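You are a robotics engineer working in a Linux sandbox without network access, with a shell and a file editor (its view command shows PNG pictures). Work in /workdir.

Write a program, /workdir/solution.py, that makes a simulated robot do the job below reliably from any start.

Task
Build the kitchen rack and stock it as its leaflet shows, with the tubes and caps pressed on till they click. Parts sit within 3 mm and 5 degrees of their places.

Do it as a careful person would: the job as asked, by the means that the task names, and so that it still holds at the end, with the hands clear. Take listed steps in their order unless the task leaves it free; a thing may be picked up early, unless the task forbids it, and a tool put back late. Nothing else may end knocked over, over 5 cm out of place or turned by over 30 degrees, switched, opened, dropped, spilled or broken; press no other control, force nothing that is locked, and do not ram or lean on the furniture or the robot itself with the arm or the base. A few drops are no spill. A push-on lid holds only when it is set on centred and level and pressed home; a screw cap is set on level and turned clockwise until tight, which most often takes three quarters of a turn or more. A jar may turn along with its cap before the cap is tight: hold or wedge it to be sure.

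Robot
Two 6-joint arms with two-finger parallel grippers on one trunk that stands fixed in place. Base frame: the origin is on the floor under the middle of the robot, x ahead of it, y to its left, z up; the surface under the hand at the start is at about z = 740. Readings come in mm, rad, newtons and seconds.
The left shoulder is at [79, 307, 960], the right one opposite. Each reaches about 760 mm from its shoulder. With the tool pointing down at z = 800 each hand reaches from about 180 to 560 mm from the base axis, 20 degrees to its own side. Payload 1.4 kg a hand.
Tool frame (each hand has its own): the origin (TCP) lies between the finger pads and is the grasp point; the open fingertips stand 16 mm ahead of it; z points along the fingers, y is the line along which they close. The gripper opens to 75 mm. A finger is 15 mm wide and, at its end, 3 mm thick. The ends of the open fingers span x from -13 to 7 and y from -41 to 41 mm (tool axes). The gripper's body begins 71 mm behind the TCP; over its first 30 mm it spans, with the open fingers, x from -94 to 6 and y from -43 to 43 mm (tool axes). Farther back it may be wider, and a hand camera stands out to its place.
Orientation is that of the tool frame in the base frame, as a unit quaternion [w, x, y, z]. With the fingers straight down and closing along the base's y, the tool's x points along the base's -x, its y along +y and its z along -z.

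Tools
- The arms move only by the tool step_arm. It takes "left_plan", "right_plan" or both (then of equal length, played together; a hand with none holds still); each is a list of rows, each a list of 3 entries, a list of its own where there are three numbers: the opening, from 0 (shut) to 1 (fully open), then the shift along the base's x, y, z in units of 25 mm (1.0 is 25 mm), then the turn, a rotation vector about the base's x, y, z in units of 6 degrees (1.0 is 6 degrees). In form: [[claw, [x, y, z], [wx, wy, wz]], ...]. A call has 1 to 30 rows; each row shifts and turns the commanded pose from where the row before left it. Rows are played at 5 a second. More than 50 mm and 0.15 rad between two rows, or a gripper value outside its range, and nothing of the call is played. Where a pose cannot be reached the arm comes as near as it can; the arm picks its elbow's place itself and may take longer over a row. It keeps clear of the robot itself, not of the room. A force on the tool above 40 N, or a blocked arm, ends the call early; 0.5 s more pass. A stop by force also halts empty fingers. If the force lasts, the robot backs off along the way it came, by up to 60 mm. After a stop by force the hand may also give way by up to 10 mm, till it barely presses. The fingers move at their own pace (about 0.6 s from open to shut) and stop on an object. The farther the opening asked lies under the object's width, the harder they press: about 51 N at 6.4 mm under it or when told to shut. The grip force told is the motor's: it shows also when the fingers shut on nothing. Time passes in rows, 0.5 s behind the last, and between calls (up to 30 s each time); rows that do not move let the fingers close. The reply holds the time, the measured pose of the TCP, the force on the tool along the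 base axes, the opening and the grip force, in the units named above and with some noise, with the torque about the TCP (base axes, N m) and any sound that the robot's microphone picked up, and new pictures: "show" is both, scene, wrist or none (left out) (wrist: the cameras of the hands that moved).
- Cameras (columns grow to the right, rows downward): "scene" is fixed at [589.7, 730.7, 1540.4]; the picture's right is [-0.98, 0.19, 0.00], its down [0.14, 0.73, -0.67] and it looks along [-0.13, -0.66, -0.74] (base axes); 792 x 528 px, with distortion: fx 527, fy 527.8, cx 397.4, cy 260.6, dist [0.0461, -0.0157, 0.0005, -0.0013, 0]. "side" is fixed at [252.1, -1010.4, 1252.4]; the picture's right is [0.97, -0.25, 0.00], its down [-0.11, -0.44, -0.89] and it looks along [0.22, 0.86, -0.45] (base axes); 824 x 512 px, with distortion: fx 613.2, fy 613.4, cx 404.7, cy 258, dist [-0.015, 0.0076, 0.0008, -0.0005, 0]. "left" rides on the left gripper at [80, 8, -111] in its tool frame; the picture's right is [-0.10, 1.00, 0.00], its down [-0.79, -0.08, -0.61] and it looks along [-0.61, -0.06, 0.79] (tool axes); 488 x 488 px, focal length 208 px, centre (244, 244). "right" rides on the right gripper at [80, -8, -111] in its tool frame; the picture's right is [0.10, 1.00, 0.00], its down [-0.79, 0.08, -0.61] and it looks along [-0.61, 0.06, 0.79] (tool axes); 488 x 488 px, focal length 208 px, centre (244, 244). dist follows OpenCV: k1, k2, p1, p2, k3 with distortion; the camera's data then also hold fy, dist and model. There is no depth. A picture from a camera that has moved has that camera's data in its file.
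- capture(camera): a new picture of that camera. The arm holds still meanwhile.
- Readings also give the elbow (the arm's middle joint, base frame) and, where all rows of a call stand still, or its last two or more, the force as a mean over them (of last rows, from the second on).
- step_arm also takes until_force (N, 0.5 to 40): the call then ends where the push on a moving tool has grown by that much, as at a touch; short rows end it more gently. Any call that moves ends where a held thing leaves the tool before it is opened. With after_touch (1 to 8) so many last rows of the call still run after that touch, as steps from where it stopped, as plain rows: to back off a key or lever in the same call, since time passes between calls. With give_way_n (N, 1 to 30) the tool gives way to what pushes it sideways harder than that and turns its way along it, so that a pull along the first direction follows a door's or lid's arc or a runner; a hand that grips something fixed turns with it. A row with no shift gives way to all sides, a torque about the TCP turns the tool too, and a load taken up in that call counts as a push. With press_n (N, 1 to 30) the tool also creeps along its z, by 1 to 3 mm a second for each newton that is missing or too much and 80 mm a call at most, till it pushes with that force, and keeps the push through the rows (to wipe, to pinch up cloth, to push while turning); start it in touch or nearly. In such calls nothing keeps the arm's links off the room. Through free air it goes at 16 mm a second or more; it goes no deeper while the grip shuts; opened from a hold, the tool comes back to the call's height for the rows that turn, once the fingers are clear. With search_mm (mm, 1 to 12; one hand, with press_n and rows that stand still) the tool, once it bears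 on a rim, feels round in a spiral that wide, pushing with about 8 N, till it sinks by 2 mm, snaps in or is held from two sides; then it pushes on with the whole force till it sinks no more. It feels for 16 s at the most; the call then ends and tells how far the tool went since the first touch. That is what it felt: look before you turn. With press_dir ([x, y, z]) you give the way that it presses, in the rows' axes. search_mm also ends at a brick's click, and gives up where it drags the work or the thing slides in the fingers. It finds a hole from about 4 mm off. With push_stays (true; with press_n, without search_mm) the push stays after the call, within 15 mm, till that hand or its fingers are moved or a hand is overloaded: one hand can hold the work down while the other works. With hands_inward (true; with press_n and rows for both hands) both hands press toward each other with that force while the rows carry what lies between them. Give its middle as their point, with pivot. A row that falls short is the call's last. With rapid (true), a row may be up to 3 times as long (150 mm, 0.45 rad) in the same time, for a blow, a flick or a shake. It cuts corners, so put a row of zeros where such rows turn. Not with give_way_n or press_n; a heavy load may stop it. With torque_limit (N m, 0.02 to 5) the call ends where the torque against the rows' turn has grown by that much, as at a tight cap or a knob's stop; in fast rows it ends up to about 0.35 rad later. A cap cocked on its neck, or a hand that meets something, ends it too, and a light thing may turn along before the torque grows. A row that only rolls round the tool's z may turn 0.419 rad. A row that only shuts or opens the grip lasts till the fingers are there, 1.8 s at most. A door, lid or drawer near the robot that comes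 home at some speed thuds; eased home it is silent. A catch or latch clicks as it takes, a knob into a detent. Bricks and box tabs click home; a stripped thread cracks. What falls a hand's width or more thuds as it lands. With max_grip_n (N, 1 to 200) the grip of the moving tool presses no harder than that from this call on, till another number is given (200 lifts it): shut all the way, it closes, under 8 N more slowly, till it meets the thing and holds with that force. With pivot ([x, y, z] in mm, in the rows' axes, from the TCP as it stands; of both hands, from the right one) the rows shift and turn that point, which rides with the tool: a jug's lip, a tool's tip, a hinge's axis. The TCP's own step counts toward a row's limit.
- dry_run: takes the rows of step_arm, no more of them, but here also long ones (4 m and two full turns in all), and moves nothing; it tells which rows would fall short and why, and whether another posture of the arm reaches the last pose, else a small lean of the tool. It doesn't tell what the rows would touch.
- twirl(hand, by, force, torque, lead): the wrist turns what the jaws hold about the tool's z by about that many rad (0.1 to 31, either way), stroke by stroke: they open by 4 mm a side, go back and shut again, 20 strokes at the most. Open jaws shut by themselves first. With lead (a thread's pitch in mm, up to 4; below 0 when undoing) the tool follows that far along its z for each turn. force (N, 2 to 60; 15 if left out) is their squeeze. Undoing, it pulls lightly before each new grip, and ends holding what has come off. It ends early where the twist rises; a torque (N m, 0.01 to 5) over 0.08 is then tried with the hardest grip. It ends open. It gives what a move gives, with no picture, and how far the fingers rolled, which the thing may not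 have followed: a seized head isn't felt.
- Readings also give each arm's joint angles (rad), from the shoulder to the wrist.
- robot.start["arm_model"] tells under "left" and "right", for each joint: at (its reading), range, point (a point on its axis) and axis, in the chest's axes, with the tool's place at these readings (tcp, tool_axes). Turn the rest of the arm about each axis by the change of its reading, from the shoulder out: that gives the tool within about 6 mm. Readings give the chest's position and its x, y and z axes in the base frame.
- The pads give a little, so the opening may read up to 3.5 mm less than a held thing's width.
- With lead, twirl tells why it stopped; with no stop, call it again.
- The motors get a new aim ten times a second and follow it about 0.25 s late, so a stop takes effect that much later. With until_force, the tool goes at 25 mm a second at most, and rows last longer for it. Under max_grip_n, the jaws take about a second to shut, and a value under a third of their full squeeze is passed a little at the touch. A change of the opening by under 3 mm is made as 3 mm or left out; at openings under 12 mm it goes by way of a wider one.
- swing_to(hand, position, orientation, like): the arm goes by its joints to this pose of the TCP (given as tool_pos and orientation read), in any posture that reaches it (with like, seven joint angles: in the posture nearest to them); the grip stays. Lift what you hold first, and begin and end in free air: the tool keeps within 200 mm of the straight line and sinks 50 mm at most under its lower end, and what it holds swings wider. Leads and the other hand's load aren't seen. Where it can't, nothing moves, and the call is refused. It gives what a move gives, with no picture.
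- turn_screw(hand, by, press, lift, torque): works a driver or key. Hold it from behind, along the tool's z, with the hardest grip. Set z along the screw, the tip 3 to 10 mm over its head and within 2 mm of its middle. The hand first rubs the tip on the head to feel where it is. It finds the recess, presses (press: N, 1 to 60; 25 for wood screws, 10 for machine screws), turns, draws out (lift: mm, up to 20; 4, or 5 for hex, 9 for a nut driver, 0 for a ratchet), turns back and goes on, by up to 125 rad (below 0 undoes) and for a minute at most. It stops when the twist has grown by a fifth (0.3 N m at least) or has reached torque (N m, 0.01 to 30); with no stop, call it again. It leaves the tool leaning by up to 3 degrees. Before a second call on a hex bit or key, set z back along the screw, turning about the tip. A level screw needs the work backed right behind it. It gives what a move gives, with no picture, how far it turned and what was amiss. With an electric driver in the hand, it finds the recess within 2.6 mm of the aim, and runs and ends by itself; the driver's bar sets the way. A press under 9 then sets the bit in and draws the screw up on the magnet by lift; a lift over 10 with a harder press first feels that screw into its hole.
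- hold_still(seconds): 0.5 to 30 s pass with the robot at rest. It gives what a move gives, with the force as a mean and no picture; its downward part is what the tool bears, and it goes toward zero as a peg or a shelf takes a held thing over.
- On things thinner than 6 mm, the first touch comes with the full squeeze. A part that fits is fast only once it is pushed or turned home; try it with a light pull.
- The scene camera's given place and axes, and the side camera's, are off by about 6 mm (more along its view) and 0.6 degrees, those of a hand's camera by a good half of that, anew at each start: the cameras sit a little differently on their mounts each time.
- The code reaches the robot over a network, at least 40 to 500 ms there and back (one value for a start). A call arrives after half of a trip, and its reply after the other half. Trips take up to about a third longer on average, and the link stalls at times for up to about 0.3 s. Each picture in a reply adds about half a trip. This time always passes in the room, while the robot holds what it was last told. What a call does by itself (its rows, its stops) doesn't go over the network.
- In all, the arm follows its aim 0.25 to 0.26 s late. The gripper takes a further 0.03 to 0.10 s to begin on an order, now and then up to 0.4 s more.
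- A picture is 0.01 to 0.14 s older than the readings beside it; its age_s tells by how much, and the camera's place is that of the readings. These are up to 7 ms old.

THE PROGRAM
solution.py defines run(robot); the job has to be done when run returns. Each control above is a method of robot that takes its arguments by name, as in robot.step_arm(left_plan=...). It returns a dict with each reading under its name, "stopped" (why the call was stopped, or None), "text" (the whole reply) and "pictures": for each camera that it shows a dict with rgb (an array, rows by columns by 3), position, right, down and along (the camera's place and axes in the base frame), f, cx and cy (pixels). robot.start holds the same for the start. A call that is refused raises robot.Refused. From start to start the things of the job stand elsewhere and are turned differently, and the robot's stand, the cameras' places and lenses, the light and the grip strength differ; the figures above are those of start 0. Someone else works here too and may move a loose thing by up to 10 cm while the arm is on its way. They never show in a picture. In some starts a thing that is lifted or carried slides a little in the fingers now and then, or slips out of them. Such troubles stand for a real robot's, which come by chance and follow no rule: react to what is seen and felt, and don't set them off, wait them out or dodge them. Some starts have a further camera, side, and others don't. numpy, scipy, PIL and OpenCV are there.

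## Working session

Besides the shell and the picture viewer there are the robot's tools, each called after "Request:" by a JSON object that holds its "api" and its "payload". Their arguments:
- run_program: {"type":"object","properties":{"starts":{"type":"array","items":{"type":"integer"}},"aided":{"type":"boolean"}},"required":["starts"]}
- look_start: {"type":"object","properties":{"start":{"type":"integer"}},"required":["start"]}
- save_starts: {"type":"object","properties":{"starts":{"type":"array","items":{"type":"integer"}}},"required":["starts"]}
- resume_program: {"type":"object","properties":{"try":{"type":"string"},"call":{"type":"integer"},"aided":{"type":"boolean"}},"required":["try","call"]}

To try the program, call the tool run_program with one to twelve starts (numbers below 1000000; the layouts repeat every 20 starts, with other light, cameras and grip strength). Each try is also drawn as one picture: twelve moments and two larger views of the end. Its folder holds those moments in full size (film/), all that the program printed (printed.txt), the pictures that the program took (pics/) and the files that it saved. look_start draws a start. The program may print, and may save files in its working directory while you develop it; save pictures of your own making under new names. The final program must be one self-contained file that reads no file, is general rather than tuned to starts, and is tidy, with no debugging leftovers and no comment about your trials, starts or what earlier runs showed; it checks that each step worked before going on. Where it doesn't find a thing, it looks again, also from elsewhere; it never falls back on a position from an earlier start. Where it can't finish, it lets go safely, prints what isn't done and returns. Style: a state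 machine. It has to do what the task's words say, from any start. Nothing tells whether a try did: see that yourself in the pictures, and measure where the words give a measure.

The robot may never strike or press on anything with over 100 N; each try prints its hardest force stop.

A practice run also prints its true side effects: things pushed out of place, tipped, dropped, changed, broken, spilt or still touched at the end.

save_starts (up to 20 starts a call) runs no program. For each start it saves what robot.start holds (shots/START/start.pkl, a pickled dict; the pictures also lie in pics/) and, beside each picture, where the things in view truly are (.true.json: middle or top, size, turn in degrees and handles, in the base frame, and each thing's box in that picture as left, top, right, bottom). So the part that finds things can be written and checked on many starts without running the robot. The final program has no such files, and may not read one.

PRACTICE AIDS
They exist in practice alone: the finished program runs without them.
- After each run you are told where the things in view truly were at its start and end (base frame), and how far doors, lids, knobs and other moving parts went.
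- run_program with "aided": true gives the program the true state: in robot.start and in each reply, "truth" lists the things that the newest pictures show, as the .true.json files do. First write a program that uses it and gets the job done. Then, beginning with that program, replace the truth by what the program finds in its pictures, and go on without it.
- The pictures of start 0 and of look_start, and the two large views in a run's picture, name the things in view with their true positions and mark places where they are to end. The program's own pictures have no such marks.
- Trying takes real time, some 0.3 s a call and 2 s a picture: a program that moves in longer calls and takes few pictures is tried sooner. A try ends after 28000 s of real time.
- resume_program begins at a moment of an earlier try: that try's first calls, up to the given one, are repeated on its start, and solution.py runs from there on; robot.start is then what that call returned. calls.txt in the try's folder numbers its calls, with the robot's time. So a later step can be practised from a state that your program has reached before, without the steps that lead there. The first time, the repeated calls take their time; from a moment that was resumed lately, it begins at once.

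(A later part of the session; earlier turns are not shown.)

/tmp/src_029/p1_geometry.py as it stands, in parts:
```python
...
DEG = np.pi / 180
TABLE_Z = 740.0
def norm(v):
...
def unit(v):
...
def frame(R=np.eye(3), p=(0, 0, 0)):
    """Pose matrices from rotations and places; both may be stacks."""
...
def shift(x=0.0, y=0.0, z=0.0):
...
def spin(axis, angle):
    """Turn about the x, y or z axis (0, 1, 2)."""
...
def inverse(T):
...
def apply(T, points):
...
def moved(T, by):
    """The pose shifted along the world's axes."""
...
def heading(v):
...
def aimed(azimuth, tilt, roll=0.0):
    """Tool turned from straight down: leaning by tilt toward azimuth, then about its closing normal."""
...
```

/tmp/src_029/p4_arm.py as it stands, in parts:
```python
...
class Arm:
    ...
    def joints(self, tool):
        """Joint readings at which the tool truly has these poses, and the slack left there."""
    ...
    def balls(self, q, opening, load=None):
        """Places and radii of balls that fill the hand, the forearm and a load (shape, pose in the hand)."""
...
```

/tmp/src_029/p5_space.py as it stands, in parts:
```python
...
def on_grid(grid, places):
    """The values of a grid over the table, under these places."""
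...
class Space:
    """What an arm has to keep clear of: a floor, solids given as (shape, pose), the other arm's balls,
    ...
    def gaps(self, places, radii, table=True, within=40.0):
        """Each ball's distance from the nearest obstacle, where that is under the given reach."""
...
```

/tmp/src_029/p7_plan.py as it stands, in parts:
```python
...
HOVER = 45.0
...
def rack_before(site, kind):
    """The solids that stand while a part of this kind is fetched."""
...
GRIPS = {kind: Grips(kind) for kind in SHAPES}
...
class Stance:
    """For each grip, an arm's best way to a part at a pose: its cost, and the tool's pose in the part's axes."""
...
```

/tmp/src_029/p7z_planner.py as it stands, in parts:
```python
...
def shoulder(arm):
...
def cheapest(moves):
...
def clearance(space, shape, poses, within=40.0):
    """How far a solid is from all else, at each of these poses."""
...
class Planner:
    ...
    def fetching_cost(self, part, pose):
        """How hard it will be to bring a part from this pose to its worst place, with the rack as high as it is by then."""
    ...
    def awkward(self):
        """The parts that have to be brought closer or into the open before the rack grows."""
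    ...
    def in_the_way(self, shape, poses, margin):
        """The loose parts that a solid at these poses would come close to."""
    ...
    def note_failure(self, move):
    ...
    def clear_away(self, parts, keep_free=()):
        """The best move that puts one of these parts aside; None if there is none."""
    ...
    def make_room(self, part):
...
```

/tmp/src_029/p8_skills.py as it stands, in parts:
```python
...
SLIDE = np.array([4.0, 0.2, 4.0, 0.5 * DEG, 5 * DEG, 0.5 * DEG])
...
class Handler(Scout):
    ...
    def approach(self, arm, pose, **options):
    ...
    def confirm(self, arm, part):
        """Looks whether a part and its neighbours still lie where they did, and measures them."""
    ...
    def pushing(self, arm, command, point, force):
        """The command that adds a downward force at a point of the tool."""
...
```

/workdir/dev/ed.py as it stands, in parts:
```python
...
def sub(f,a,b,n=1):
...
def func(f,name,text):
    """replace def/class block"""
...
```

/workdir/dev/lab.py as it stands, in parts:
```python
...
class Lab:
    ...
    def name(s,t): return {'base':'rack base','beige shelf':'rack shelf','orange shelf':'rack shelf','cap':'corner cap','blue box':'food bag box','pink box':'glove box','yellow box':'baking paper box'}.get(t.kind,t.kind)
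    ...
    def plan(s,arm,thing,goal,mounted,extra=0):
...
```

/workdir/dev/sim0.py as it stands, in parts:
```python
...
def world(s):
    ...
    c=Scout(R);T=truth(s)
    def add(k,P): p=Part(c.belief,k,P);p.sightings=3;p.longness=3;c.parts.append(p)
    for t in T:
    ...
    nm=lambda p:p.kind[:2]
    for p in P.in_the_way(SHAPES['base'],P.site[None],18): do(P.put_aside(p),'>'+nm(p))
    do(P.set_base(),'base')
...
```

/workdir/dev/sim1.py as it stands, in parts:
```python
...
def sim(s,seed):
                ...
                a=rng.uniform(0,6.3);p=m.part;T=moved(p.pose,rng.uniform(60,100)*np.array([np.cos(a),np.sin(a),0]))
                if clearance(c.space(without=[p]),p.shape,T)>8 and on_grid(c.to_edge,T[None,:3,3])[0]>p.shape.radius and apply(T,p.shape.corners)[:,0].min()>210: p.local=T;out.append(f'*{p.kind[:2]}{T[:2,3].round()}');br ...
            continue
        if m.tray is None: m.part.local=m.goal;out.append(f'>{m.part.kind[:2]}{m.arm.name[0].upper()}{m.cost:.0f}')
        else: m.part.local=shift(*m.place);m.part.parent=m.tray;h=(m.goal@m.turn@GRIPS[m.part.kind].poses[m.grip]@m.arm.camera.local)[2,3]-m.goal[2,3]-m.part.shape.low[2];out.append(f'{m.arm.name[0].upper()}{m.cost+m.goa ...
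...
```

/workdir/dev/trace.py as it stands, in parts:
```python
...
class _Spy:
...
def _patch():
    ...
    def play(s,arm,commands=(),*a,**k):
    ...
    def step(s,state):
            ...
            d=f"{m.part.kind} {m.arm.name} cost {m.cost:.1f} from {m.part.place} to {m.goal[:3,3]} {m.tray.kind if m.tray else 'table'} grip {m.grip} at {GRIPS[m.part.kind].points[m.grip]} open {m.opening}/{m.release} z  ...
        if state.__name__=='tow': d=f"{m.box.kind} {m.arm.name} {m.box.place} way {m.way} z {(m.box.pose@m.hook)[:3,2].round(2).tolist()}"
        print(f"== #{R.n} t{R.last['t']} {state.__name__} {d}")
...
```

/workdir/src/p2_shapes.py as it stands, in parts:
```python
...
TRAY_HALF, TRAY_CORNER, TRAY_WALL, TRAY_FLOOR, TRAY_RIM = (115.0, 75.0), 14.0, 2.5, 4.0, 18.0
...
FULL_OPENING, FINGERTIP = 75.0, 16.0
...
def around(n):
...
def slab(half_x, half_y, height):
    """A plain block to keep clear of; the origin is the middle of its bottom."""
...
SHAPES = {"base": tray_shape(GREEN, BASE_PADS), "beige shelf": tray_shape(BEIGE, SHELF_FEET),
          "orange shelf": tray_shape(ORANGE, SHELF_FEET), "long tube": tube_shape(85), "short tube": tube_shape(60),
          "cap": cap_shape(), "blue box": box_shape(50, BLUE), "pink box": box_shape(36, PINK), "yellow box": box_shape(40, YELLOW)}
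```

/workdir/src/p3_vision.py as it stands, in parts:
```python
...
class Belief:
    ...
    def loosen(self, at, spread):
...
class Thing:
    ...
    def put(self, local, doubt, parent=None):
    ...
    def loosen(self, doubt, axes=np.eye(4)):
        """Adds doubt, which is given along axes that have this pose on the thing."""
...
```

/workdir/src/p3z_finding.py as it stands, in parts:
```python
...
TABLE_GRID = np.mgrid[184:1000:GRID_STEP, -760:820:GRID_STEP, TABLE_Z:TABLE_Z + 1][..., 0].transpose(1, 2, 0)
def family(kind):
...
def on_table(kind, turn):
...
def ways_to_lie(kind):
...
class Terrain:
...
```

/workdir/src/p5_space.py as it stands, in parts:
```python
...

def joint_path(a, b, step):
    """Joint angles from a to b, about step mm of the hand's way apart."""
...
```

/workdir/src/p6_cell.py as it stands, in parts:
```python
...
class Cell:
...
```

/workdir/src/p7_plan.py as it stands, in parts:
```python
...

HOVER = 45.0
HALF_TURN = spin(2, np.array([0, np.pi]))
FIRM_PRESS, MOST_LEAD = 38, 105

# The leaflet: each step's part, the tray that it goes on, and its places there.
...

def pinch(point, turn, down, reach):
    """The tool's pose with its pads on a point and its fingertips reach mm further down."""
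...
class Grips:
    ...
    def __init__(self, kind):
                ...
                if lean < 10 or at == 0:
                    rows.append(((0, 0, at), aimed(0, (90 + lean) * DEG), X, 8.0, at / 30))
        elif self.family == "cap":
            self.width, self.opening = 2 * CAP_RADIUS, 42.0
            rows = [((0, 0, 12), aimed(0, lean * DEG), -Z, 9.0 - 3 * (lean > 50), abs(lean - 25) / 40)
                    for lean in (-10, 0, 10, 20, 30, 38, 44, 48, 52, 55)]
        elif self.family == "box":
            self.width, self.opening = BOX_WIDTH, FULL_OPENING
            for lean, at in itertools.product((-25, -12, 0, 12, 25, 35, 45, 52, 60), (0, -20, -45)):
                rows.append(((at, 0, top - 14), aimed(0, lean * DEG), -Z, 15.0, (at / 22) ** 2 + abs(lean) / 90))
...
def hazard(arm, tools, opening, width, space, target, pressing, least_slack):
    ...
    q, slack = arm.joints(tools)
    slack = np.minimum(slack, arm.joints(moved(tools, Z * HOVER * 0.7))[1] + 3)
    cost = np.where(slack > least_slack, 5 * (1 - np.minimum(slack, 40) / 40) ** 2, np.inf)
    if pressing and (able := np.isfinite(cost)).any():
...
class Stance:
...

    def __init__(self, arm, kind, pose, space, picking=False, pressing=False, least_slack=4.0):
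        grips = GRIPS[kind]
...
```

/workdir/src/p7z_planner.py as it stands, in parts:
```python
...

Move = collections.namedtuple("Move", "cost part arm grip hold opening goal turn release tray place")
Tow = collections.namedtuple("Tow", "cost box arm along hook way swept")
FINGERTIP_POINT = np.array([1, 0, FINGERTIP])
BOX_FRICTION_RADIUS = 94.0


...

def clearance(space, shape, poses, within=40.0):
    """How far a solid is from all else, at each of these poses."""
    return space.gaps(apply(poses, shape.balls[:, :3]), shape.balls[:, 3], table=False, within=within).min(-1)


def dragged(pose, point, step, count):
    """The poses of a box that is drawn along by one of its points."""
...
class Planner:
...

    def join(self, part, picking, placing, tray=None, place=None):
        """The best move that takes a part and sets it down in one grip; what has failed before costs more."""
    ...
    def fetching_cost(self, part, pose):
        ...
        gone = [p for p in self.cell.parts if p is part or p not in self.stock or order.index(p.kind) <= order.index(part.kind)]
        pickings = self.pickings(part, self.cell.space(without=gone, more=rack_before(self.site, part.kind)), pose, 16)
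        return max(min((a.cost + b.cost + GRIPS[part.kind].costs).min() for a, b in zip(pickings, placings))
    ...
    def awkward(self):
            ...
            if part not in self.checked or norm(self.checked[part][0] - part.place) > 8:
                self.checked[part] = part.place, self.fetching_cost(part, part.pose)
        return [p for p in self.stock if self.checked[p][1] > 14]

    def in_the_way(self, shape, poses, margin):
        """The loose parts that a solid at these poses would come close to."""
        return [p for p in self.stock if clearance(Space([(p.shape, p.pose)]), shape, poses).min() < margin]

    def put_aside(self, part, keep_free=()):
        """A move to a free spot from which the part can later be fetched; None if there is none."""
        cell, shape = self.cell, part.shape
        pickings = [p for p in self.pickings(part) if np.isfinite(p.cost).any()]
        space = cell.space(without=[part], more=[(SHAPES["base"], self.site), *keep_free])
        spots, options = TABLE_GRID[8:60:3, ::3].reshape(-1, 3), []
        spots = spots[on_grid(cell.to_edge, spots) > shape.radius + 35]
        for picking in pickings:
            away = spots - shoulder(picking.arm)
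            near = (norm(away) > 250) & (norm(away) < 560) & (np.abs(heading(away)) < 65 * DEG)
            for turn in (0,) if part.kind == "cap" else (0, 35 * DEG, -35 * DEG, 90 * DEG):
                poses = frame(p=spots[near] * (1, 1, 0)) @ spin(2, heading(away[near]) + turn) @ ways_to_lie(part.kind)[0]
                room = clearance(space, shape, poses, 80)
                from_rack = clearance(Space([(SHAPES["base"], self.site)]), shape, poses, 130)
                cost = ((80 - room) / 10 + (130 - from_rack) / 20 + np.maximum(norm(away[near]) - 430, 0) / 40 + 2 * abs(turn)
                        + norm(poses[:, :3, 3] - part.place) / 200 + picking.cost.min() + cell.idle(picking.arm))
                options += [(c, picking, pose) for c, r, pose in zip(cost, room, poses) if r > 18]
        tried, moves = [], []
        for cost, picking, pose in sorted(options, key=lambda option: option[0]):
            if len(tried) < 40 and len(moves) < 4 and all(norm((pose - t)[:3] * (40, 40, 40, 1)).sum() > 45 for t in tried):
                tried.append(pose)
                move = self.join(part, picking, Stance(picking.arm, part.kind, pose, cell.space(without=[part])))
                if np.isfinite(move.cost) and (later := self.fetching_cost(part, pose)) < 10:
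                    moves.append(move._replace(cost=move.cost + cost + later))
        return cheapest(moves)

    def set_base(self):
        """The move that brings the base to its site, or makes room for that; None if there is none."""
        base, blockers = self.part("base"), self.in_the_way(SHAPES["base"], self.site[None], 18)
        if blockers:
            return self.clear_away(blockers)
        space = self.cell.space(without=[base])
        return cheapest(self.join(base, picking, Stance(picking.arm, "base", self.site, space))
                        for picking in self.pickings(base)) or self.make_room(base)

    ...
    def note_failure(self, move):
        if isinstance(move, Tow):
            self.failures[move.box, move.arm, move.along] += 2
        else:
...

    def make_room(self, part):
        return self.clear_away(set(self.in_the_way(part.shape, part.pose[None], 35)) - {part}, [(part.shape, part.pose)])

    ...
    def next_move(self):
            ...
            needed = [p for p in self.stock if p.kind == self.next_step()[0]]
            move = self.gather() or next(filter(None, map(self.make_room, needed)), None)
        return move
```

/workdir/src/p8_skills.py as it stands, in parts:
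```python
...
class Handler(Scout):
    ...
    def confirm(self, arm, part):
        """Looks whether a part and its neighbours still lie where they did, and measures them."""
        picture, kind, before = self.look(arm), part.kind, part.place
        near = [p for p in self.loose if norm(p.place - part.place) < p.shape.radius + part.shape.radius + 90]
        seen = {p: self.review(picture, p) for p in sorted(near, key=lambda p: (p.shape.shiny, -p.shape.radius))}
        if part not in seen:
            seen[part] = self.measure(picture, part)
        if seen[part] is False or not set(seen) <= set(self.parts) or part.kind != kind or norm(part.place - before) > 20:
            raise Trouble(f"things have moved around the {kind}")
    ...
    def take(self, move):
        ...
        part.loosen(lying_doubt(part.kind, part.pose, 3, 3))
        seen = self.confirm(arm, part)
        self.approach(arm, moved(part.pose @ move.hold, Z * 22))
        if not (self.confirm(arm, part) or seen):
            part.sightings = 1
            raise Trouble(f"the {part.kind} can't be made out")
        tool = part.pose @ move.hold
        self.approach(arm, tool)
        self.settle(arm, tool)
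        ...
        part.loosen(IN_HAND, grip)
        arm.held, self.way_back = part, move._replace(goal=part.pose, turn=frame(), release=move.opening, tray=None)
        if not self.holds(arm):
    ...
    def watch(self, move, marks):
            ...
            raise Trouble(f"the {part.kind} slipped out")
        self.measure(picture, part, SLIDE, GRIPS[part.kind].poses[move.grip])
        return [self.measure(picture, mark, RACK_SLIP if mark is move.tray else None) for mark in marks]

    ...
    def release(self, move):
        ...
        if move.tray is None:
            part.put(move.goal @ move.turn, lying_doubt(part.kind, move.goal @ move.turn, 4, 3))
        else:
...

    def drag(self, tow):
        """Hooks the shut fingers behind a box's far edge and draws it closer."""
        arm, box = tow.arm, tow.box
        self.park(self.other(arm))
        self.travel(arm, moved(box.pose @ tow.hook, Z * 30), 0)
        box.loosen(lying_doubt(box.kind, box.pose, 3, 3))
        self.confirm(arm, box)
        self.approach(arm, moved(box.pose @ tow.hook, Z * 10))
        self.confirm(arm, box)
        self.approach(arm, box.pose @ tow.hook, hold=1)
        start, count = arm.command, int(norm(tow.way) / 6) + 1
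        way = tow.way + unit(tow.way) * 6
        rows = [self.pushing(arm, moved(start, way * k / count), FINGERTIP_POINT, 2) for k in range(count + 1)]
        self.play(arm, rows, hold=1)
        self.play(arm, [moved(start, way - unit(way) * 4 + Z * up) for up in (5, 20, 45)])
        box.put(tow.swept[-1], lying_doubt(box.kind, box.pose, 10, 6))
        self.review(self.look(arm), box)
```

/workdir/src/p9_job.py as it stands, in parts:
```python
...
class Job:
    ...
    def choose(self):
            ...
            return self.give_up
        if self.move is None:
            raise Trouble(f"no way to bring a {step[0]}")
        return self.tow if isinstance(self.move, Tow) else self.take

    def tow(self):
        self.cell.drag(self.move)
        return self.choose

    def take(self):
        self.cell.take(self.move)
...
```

```bash
cd /workdir/dev; python3 - <<'E'
from ed import *
sub('p5','''def joint_path(a, b, step):''','''def clearance(space, shape, poses, within=40.0):
    """How far a solid is from all else, at each of these poses."""
    return space.gaps(apply(poses, shape.balls[:, :3]), shape.balls[:, 3], table=False, within=within).min(-1)


def joint_path(a, b, step):''')
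func('p7z','clearance','')
sub('p7','''def pinch(point''','''def rack_outline(site, kind):
    """A generous block round all that stands while a part of this kind is fetched."""
    top = max(apply(pose, shape.corners)[:, 2].max() for shape, pose in rack_before(site, kind))
    return slab(TRAY_HALF[0] + 10, TRAY_HALF[1] + 10, top + 8 - site[2, 3]), site


def pinch(point''')
sub('p7','''                    rows.append(((0, 0, at), aimed(0, (90 + lean) * DEG), X, 8.0, at / 30))
''','''                    rows.append(((0, 0, at), aimed(0, (90 + lean) * DEG), X, 8.0, at / 30))
            rows += [((0, 0, 10 - top), aimed(0, (90 + lean) * DEG), X, 8.0, 4) for lean in (40, 48, 55)]
            rows += [((0, 0, top - 8), aimed(0, lean * DEG), -Z, 8.0, 6) for lean in (0, 25)]
''')
sub('p7','''                    for lean in (-10, 0, 10, 20, 30, 38, 44, 48, 52, 55)]
''','''                    for lean in (-10, 0, 10, 20, 30, 38, 44, 48, 52, 55)]
            rows += [((0, 0, 12), aimed(0, lean * DEG), -Z, reach, 3) for lean, reach in ((-30, 9), (-42, 8), (-50, 7.5), (62, 9), (70, 9.5))]
            rows += [((0, 0, 9), aimed(0, lean * DEG), Z, 8.0, 3) for lean in (-132, -140, 150)]
''')
sub('p7','''    slack = np.minimum(slack, arm.joints(moved(tools, Z * HOVER * 0.7))[1] + 3)
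    cost = np.where(slack > least_slack, 5 * (1 - np.minimum(slack, 40) / 40) ** 2, np.inf)''','''    slack = np.minimum(slack, arm.joints(moved(tools, Z * HOVER))[1] + 4)
    cost = np.where(slack > least_slack, np.interp(slack, (7, 14, 25, 40), (8, 3, 0.7, 0)), np.inf)''')
sub('p7','''least_slack=4.0):''','''least_slack=LEAST_SLACK):''')
sub('p7','''HOVER = 45.0
''','''HOVER = 45.0
# Near full stretch the joints' friction reads as a great force, which stops the arm.
LEAST_SLACK = 7.0
''')
sub('p7z','least_slack=4.0','least_slack=LEAST_SLACK')
sub('p7z','''Move = collections.namedtuple("Move", "cost part arm grip hold opening goal turn release tray place")
Tow = collections.namedtuple("Tow", "cost box arm along hook way swept")
FINGERTIP_POINT = np.array([1, 0, FINGERTIP])
BOX_FRICTION_RADIUS = 94.0
''','''Move = collections.namedtuple("Move", "cost part arm grip hold opening goal turn release tray place rest", defaults=[None])
Tow = collections.namedtuple("Tow", "cost part arm handle hook way swept")
FINGERTIP_POINT = np.array([1, 0, FINGERTIP])
HARD = 13
''')
func('p7z','dragged','''
def ways_to_set(part):
    """Poses in which to let go of a part on the table, each with the pose that it settles in; the usual one first.

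    A cap is turned over in steps of a quarter, each a little short, since the hand can't lean any farther."""
    stranded = part.raised or (part.kind == "cap" and part.pose[2, 2] < -0.7)
    tilts = (0, 15, -15) if part.kind == "cap" and part.pose[2, 2] < 0.7 else (0,)
    return [(on_table(part.kind, spin(1, tilt * DEG) @ frame(rest[:3, :3])), rest)
            for rest in ways_to_lie(part.kind)[:None if stranded else 1] for tilt in tilts]


def handles(part):
    """Points on a part's top edge by which it can be slid along, each with the way that it then goes; in the part's axes."""
    shape, up = part.shape, part.pose[2, :3]
    if family(part.kind) == "box":
        a, b, top = shape.high
        return [(np.array(edge), s * way) for s in (1, -1)
                for edge, way in [((-s * a, 0, top), X)] + [((along, -s * b, top), Y) for along in np.linspace(-78, 78, 7)]]
    if not shape.small:
        a, b = np.array(TRAY_HALF) - TRAY_WALL
        return [(np.array(edge), s * way) for s in (1, -1)
                for edge, way in [((s * a, 0, TRAY_RIM), X)] + [((along, s * b, TRAY_RIM), Y) for along in (-50, 0, 50)]]
    ways = [Z, -Z, np.cross(up, Z), np.cross(Z, up)] if not part.upright else around(12) if part.kind == "cap" else []
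    heights = [shape.corners @ (up - way) for way in ways]
    return [(shape.corners[height > height.max() - 1.5].mean(0), way) for height, way in zip(heights, ways)]


def dragged(shape, pose, point, step, count):
    """The poses of a part that is slid along by one of its points."""
    poses, c2 = [], (0.92 * shape.radius) ** 2
    for _ in range(count):
        p = (pose[:3, :3] @ point) * (1, 1, 0) * (not shape.small)
        v = (c2 * step + p * (p @ step)) / (c2 + p @ p)
        pose = frame(p=pose[:3, 3] + v) @ spin(2, np.cross(p, v)[2] / c2) @ frame(pose[:3, :3])
        poses.append(pose)
    return np.array(poses)


def best_hook(arm, part, edge, way, space):
    """How to set the shut fingers behind an edge of a part, or over it, to slide it this way: the effort and the tool's pose."""
    at = apply(part.pose, edge[None])[0]
    azimuth, tilt, roll, depth = (a.ravel() for a in np.meshgrid(np.arange(-90, 91, 45) * DEG, np.array([5, 25, 40, 50, 55, 60, 65, 70]) * DEG,
                                                                 np.arange(4) * np.pi / 2, (6, 2)))
    turns = aimed(heading(at - shoulder(arm)) + azimuth, tilt) @ spin(2, roll)
    hooked = turns[:, :3, 2] @ -unit(way) > 0.55
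    tips = np.where(hooked[:, None], turns[:, :3, 2] * 9 / np.sin(tilt)[:, None] - Z, -8 * unit(way) - depth[:, None] * Z)
    hooks = frame(p=at + tips) @ turns @ shift(*-FINGERTIP_POINT)
    q, slack = arm.joints(moved(hooks, np.vstack([np.linspace(0 * way, way, 4), 15 * Z, 30 * Z])[:, None]))
    effort = (np.maximum(tilt / DEG - 50, 0) / 4 + np.abs(azimuth) + (6 - depth) / 2 + 2 * hooked * np.cos(roll) ** 2
              + np.interp(slack.min(0), (2, 8, 20), (6, 3, 0)))
    able = slack.min(0) > 2
    if not able.any():
        return np.inf, None
    places, radii = arm.balls(q[:, able], 0)
    tip = radii < 6
    room = np.minimum(space.gaps(places, radii, table=False, within=25), places[..., 2] - radii - TABLE_Z).min(0) + 6 * tip
    own = Space([(part.shape, part.pose)]).gaps(places[0], radii, table=False, within=5) + 9 * tip * hooked[able, None]
    effort = effort[able] + np.where((room.min(1) > 7.5) & (own.min(1) > 0.5), np.maximum(20 - room.min(1), 0) / 5, np.inf)
    return effort.min(), hooks[able][effort.argmin()]
''')
sub('p7z','''    def join(self, part''','''    def gripping_cost(self, part, space=None, pose=None, least_slack=LEAST_SLACK):
        return min((picking.cost + GRIPS[part.kind].costs / 2).min() + self.failures[part, picking.arm] * (pose is None)
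                   for picking in self.pickings(part, space, pose, least_slack))

    def join(self, part''')
sub('p7z','''more=rack_before(self.site, part.kind)), pose, 16)''','''more=[rack_outline(self.site, part.kind)]), pose, 16)''')
sub('p7z','''                self.checked[part] = part.place, self.fetching_cost(part, part.pose)
        return [p for p in self.stock if self.checked[p][1] > 14]''','''                self.checked[part] = part.place, self.fetching_cost(part, part.pose)
        return [p for p in self.stock if self.checked[p][1] > HARD or p.raised]''')
func('p7z','put_aside','''
    def put_aside(self, part, keep_free=()):
        """A move to a free spot from which the part can later be fetched; None if there is none."""
        pickings = [p for p in self.pickings(part) if np.isfinite(p.cost).any()]
        return next(filter(None, (self.find_spot(part, pickings, *way, keep_free) for way in ways_to_set(part))), None)

    def find_spot(self, part, pickings, held, rest, keep_free):
        cell, shape = self.cell, part.shape
        space = cell.space(without=[part], more=[(SHAPES["base"], self.site), *keep_free])
        usual = np.allclose(rest, ways_to_lie(part.kind)[0])
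        turns = (0, 180) if part.kind == "cap" and not usual else (0,) if part.kind == "cap" else (0, 35, -35, 90)
        spots, options = TABLE_GRID[8:60:3, ::3].reshape(-1, 3), []
        spots = spots[on_grid(cell.to_edge, spots) > shape.radius + 35]
        for picking, turn in itertools.product(pickings, np.array(turns) * DEG):
            away = spots - shoulder(picking.arm)
            near = (norm(away) > 250) & (norm(away) < 560) & (np.abs(heading(away)) < 65 * DEG)
            places = frame(p=spots[near] * (1, 1, 0)) @ spin(2, heading(away[near]) + turn)
            room = clearance(space, shape, places @ rest, 80)
            from_rack = clearance(Space([(SHAPES["base"], self.site)]), shape, places @ rest, 130)
            cost = ((80 - room) / 10 + (130 - from_rack) / 20 + np.maximum(norm(away[near]) - 430, 0) / 40 + 3 * abs(np.sin(turn))
                    + norm(spots[near] - part.place) / 200 + picking.cost.min() + cell.idle(picking.arm))
            options += [(c, picking, place) for c, r, place in zip(cost, room, places) if r > 18]
        tried, moves = [], []
        for cost, picking, place in sorted(options, key=lambda option: option[0]):
            if len(tried) < 40 and len(moves) < 4 and all(norm((place - t)[:3] * (40, 40, 40, 1)).sum() > 45 for t in tried):
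                tried.append(place)
                move = self.join(part, picking, Stance(picking.arm, part.kind, place @ held, cell.space(without=[part])))
                if np.isfinite(move.cost) and (later := usual and self.fetching_cost(part, place @ rest)) < HARD - 3:
                    moves.append(move._replace(cost=move.cost + cost + later, rest=place @ rest))
        return cheapest(moves)
''')
sub('p7z','''        return cheapest(self.join(base, picking, Stance(picking.arm, "base", self.site, space))
                        for picking in self.pickings(base)) or self.make_room(base)''','''        return cheapest(self.join(base, picking, Stance(picking.arm, "base", self.site, space))._replace(rest=self.site)
                        for picking in self.pickings(base)) or self.work_loose(base)''')
func('p7z','tow','''
    def sweeps(self, part):
        """Ways to slide a part well into reach, as (cost, handle's number, edge, step, poses); what is loose may be moved first."""
        cell, shape, found = self.cell, part.shape, []
        fixed = Space(cell.solids([part] + self.stock * (not part.raised)))
        least = min(clearance(fixed, shape, part.pose) - 2, 12)
        tools = inverse(part.pose) @ GRIPS[part.kind].tools(part.pose, frame()).reshape(-1, 4, 4)
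        for (handle, (edge, way)), aside in itertools.product(enumerate(handles(part)), (0,) if shape.small else (-30, -15, 0, 15, 30)):
            step = 10 * spin(2, aside * DEG)[:3, :3] @ unit(part.pose[:3, :3] @ way * (1, 1, 0))
            poses = dragged(shape, part.pose, edge, step, 26)
            counts = np.array([3, 5, 8, 11, 15, 20, 26])
            free = np.logical_and.accumulate(clearance(fixed, shape, poses) > least)[counts - 1]
            slack = np.max([arm.joints(poses[counts - 1, None] @ tools)[1] for arm in cell.arms], (0, 2))
            for count in counts[free & (slack > 35) & (on_grid(cell.to_edge, poses[counts - 1, :3, 3]) > 30)][:4]:
                cost = count / 3 + norm(np.cross(edge, way)[2:]) / 40 * (not shape.small) + (aside / 20) ** 2 + self.failures[part, handle]
                found.append((cost, handle, edge, step, poses[:count]))
        return sorted(found, key=lambda sweep: sweep[0])

    def tow(self, part):
        """A move that slides a part to where it can be gripped, or makes room for that; None if there is none."""
        cell, tows = self.cell, []
        for cost, handle, edge, step, swept in self.sweeps(part)[:80]:
            blockers = [p for p in self.in_the_way(part.shape, swept, 14) if p is not part and not part.raised
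                        and np.diff(clearance(Space([(p.shape, p.pose)]), part.shape, np.r_[[part.pose], swept])).min() < -2]
            if len(tows) < 6 and self.gripping_cost(part, cell.space(without=[part, *blockers]), swept[-1], 25) < 6:
                for arm in cell.arms:
                    effort, hook = best_hook(arm, part, edge, step * len(swept), Space(cell.solids([part, *blockers])))
                    if np.isfinite(effort):
                        tows.append((Tow(cost + effort + 4 * len(blockers), part, arm, handle, inverse(part.pose) @ hook, step * len(swept), swept), blockers))
        moves = (self.clear_away(blockers, [(part.shape, pose) for pose in tow.swept[::3]]) if blockers else tow
                 for tow, blockers in sorted(tows, key=lambda each: each[0].cost))
        return next(filter(None, moves), None)
''')
sub('p7z','''            self.failures[move.box, move.arm, move.along] += 2''','''            self.failures[move.part, move.handle] += 2''')
func('p7z','gather','''
    def work_loose(self, part):
        """A move after which a part that is hard to grip is less so; None if there is no need or no way."""
        if self.gripping_cost(part) < HARD:
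            return None
        crowded = self.gripping_cost(part, Space([])) < HARD and not part.raised
        return (crowded and self.make_room(part)) or self.tow(part)

    def gather(self):
        """A move that brings an awkward part closer or into the open; None if there is no need or no way."""
        for part in sorted(self.awkward(), key=lambda p: (not p.raised, p.shape.radius)):
            if move := self.work_loose(part) or self.put_aside(part):
                return move
        return None
''')
sub('p7z','''    def make_room(self, part):
        return self.clear_away(set(self.in_the_way(part.shape, part.pose[None], 35)) - {part}, [(part.shape, part.pose)])''','''    def make_room(self, part, margin=35):
        return self.clear_away([p for p in self.in_the_way(part.shape, part.pose[None], margin) if p is not part], [(part.shape, part.pose)])''')
sub('p7z','''            move = self.gather() or next(filter(None, map(self.make_room, needed)), None)''','''            move = self.gather() or next(filter(None, (self.make_room(p, margin) for margin in (35, 90) for p in needed)), None)''')
sub('p7z','''if clearance(Space([(p.shape, p.pose)]), shape, poses).min() < margin]''','''if clearance(Space([(p.shape, p.pose)]), shape, poses, margin).min() < margin]''')
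# ---- skills
sub('p8','''        near = [p for p in self.loose if norm(p.place - part.place) < p.shape.radius + part.shape.radius + 90]
''','''        near = [p for p in self.loose if norm(p.place - part.place) < p.shape.radius + part.shape.radius + 90
                and (p is part or unit(picture.camera.place - p.middle)[2] > 0.3)]
''')
sub('p8','''        """Looks whether a part and its neighbours still lie where they did, and measures them."""''','''        """Looks whether a part and its neighbours still lie where they did, and measures them; grazing views are left out."""''')
sub('p8','''        if part not in seen:
            seen[part] = self.measure(picture, part)
        if seen[part] is False or not set(seen) <= set(self.parts) or part.kind != kind or norm(part.place - before) > 20:''','''        if part.raised and self.rack not in seen:
            self.measure(picture, self.top_tray)
        if seen[part] is False or not set(seen) <= set(self.parts) or part.kind != kind or norm(part.place - before) > 18:''')
sub('p8','''        if part.raised and self.rack not in seen:
            self.measure(picture, self.top_tray)
''','')
sub('p8','''        seen = self.confirm(arm, part)
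''','''        seen = self.confirm(arm, part)
        if arm.joints(moved(part.pose @ move.hold, np.outer((0, 22), Z)))[1].min() < LEAST_SLACK - 2:
            raise Trouble(f"the {part.kind} is out of reach")
''')
sub('p8','''move._replace(goal=part.pose, turn=frame(), release=move.opening, tray=None)''','''move._replace(goal=part.pose, rest=lay, turn=frame(), release=move.opening, tray=None)''')
sub('p8','''        tool = part.pose @ move.hold
''','''        lay, tool = part.pose, part.pose @ move.hold
''')
sub('p8','''        self.measure(picture, part, SLIDE, GRIPS[part.kind].poses[move.grip])
''','''        any(self.measure(picture, part, SLIDE * size, GRIPS[part.kind].poses[move.grip]) for size in (1, 2.5))
''')
sub('p8','''            part.put(move.goal @ move.turn, lying_doubt(part.kind, move.goal @ move.turn, 4, 3))''','''            part.put(move.rest, lying_doubt(part.kind, move.rest, 4, 3))''')
func('p8','drag','''
    def drag(self, tow):
        """Sets the shut fingers behind an edge of a part, slides it along and looks how far it came."""
        arm, part = tow.arm, tow.part
        self.park(self.other(arm))
        self.travel(arm, moved(part.pose @ tow.hook, Z * 30), 0)
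        part.loosen(lying_doubt(part.kind, part.pose, 3, 3))
        self.confirm(arm, part)
        self.approach(arm, moved(part.pose @ tow.hook, Z * 10))
        self.confirm(arm, part)
        self.approach(arm, part.pose @ tow.hook, hold=1)
        start, count = arm.command, int(norm(tow.way) / 6) + 1
        way = tow.way + unit(tow.way) * 6
        rows = [self.pushing(arm, moved(start, way * k / count), FINGERTIP_POINT, 2) for k in range(count + 1)]
        if self.play(arm, rows, hold=1)["stopped"]:
            self.glide(arm, moved(arm.pose, Z * HOVER))
        else:
            self.play(arm, [moved(start, way - unit(way) * 4 + Z * up) for up in (5, 20, HOVER)])
        poses = [*tow.swept[::-2], part.pose]
        part.sightings = 1 + self.relocate(self.look(arm), part, part, poses, lying_doubt(part.kind, part.pose, 10, 6))
''')
sub('p9','''        if self.move is None:
            raise Trouble(f"no way''','''        if self.move is None:
            for part in self.plan.stock:
                if part.kind == step[0]:
                    part.sightings = 1
                    part.loosen(lying_doubt(part.kind, part.pose, 10, 8))
            self.troubles += 2
            raise Trouble(f"no way''')
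sub('p9','''        self.cell.drag(self.move)
''','''        self.cell.drag(self.move)
        self.plan.note_failure(self.move)
        self.move = None
''')
sub('/workdir/dev/trace.py','''d=f"{m.box.kind} {m.arm.name} {m.box.place} way {m.way} z {(m.box.pose@m.hook)[:3,2].round(2).tolist()}"''','''d=f"{m.part.kind} {m.arm.name} {m.part.place} way {m.way} z {(m.part.pose@m.hook)[:3,2].round(2).tolist()}"''')
sub('/workdir/dev/sim0.py','p=Part(c.belief,k,P);p.sightings=3;p.longness=3','p=Part(c.belief,k,P,np.ones(6),3);p.sightings=3')
sub('/workdir/dev/sim1.py','m.box','m.part',0)
sub('/workdir/dev/sim1.py','m.part.local=m.goal','m.part.local=m.rest')
sub('/workdir/dev/sim1.py',"f'TOW{m.part.kind[:2]}{m.arm.name[0].upper()}(sl","f'TOW{m.part.kind[:2]}{m.arm.name[0].upper()}(t{np.degrees(np.arccos(-H[2,2])):.0f} sl")
E
grep -n "longness\|last_seen\|\.box\b" ../src/*.py; export OMP_NUM_THREADS=1; (python3 sim1.py 0 0 1 2 3 4 5 6 7 8 9 & python3 sim1.py 0 10 11 12 13 14 15 16 17 18 19; wait) 2>&1 | sed -E 's/ [LR]-?[0-9]+(\(h-?[0-9]+\))?/./g' | cut -c1-200
```

```text
0/0: site [340. 140.] 90 >loL5 >loR12 >baL1 >shR8 >shR10 TOWyeR(t50 sl29 l80) >blL12................. OK 12s
10/0: site [ 340. -140.] 90 >shR4 >piR5 >baR1 >shR6 TOWyeL(t50 sl49 l50)................. OK 13s
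1/0: site [370.  90.] 0 >shR8 >shL6 >loL7 >baL1 TOWyeL(t50 sl47 l80)................. OK 13s
11/0: site [370.  80.] 0 >caL5 >shR13 >loR8 >baL1 TOWpiR(t50 sl111 l30) TOWyeL(t50 sl39 l80)................. OK 14s
2/0: site [410.   0.] 90 >shR6 >shR8 >baR1 >caR9 TOWyeL(t50 sl33 l80)................. OK 12s
12/0: site [370. -40.] 0 >loL5 >baR1 >piR6 TOWyeL(t50 sl20 l80). >beL14...... >orR25.......... OK 13s
3/0: site [340. -40.] 80 >shL5 >shR5 >baL1 >orR11 TOWyeL(t65 sl20 l260)................. OK 13s
13/0: site [370.  70.] 0 >loL4 >baL1 >shR26 TOWyeL(t50 sl41 l80)................. OK 11s
4/0: site [370. -50.] 0 >caR5 >shL9 >shL13 >baR1 >loL11 TOWyeR(t40 sl25 l80)................. OK 12s
14/0: site [350. -60.] 80 >loR4 >piR8 >baL1 >shR19 TOWyeR(t50 sl21 l110)................. OK 11s
5/0: site [350.   0.] 0 >shR4 >shR7 >loR6 >baL1 >caR24 >piR12 TOWyeL(t50 sl44 l80)................. OK 14s
15/0: site [450. -60.] 90 >shR6 >baL1 >loR9 >piR6 TOWyeR(t50 sl39 l80) >yeR13................. OK 16s
6/0: site [370.  70.] 0 >piR6 >baL1 TOWyeL(t50 sl34 l80)................. OK 12s
16/0: site [370. -20.] 0 >caR6 >caR6 >shR7 >baL1 >loL31 TOWyeL(t55 sl26 l80)................. OK 13s
7/0: site [370.  50.] 0 >shR8 >loR8 >baL1 >shR9 TOWyeL(t50 sl37 l110)................. OK 12s
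17/0: site [390.   0.] 80 >shR5 >baL1 >caL8 TOWyeL(t50 sl34 l80)................. OK 12s
8/0: site [370.  20.] 0 >caL6 >shR7 >baL1 >shL11 >shR11 TOWyeL(t40 sl31 l80) >yeR16 >blL9... >beL13 >loL18.............. OK 15s
18/0: site [370. -10.] 0 >shR6 >loL7 >baR1 TOWyeR(t50 sl22 l80)................. OK 13s
19/0: site [340.  80.] 90 >shR7 >loL5 >baL1 >caL6 TOWyeL(t50 sl43 l80)................. OK 10s
9/0: site [380. -10.] 80 >caR7 >piR6 >baL1 TOWyeL(t40 sl23 l50)................. OK 11s
```

```bash
cd /workdir; ls; wc -l src/*; cat build.sh; ls dev runs
```

```text
build.sh
dev
pics
runs
shots
solution.py
src
start0
   163 src/p1_geometry.py
   248 src/p2_shapes.py
   331 src/p3_vision.py
   162 src/p3z_finding.py
    95 src/p4_arm.py
   101 src/p5_space.py
   171 src/p6_cell.py
   288 src/p6z_scout.py
   153 src/p7_plan.py
   289 src/p7z_planner.py
   222 src/p8_skills.py
   122 src/p9_job.py
  2345 total
#!/bin/bash
cd /workdir; python3 - "$@" <<'P'
import glob,sys
s='\n\n\n'.join(open(f).read().strip('\n') for f in sorted(glob.glob('src/p*.py')))+'\n'
if 'dev' in sys.argv: s+=open('dev/trace.py').read()
compile(s,'s','exec');open('solution.py','w').write(s);print(len(s.split('\n')),'lines')
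P
dev:
__pycache__
ba0.py
bal.py
cal0.py
cal1.py
cal2.py
col0.py
core.py
cov0.py
det0.py
det1.py
det10.py
det2.py
det3.py
det4.py
det5.py
det6.py
det7.py
det8.py
det9.py
ed.py
ekf0.py
ev.sh
fing.py
fing2.py
first.py
fit0.py
fric0.py
kin.py
lab.py
len0.py
lg.sh
mont.py
mot.py
ov.py
plan0.py
reach0.py
reach1.py
reach2.py
sh.py
sim0.py
sim1.py
site0.py
smoke.py
snap.py
snaps.py
t1.py
t2.py
t3.py
t4.py
trace.py
tri.py
truth.py
v0.py
vv.py
y0.py
y1.py
y2.py

runs:
002_start7
003_start0
004_start0
005_start0
005_start1
005_start2
006_start0
007_start1
008_start1
009_start1
010_start1
011_start9
012_start9
013_start29
013_start9
014_start9
015_start9
016_start19
017_start19
018_start113
018_start139
018_start22
018_start43
018_start66
018_start88
019_start10
019_start11
019_start15
019_start16
019_start17
019_start4
019_start5
019_start8
020_start10
020_start15
020_start16
020_start8
021_start0
021_start1
022_start0
022_start1
022_start2
022_start3
023_start0
023_start1
023_start2
023_start3
024_start1
024_start2
025_start0
026_start21
026_start23
026_start28
026_start31
027_start21
027_start28
027_start31
027_start32
027_start33
027_start34
028_start21
029_start20
029_start26
029_start28
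029_start31
029_start32
029_start33
029_start34
029_start38
```

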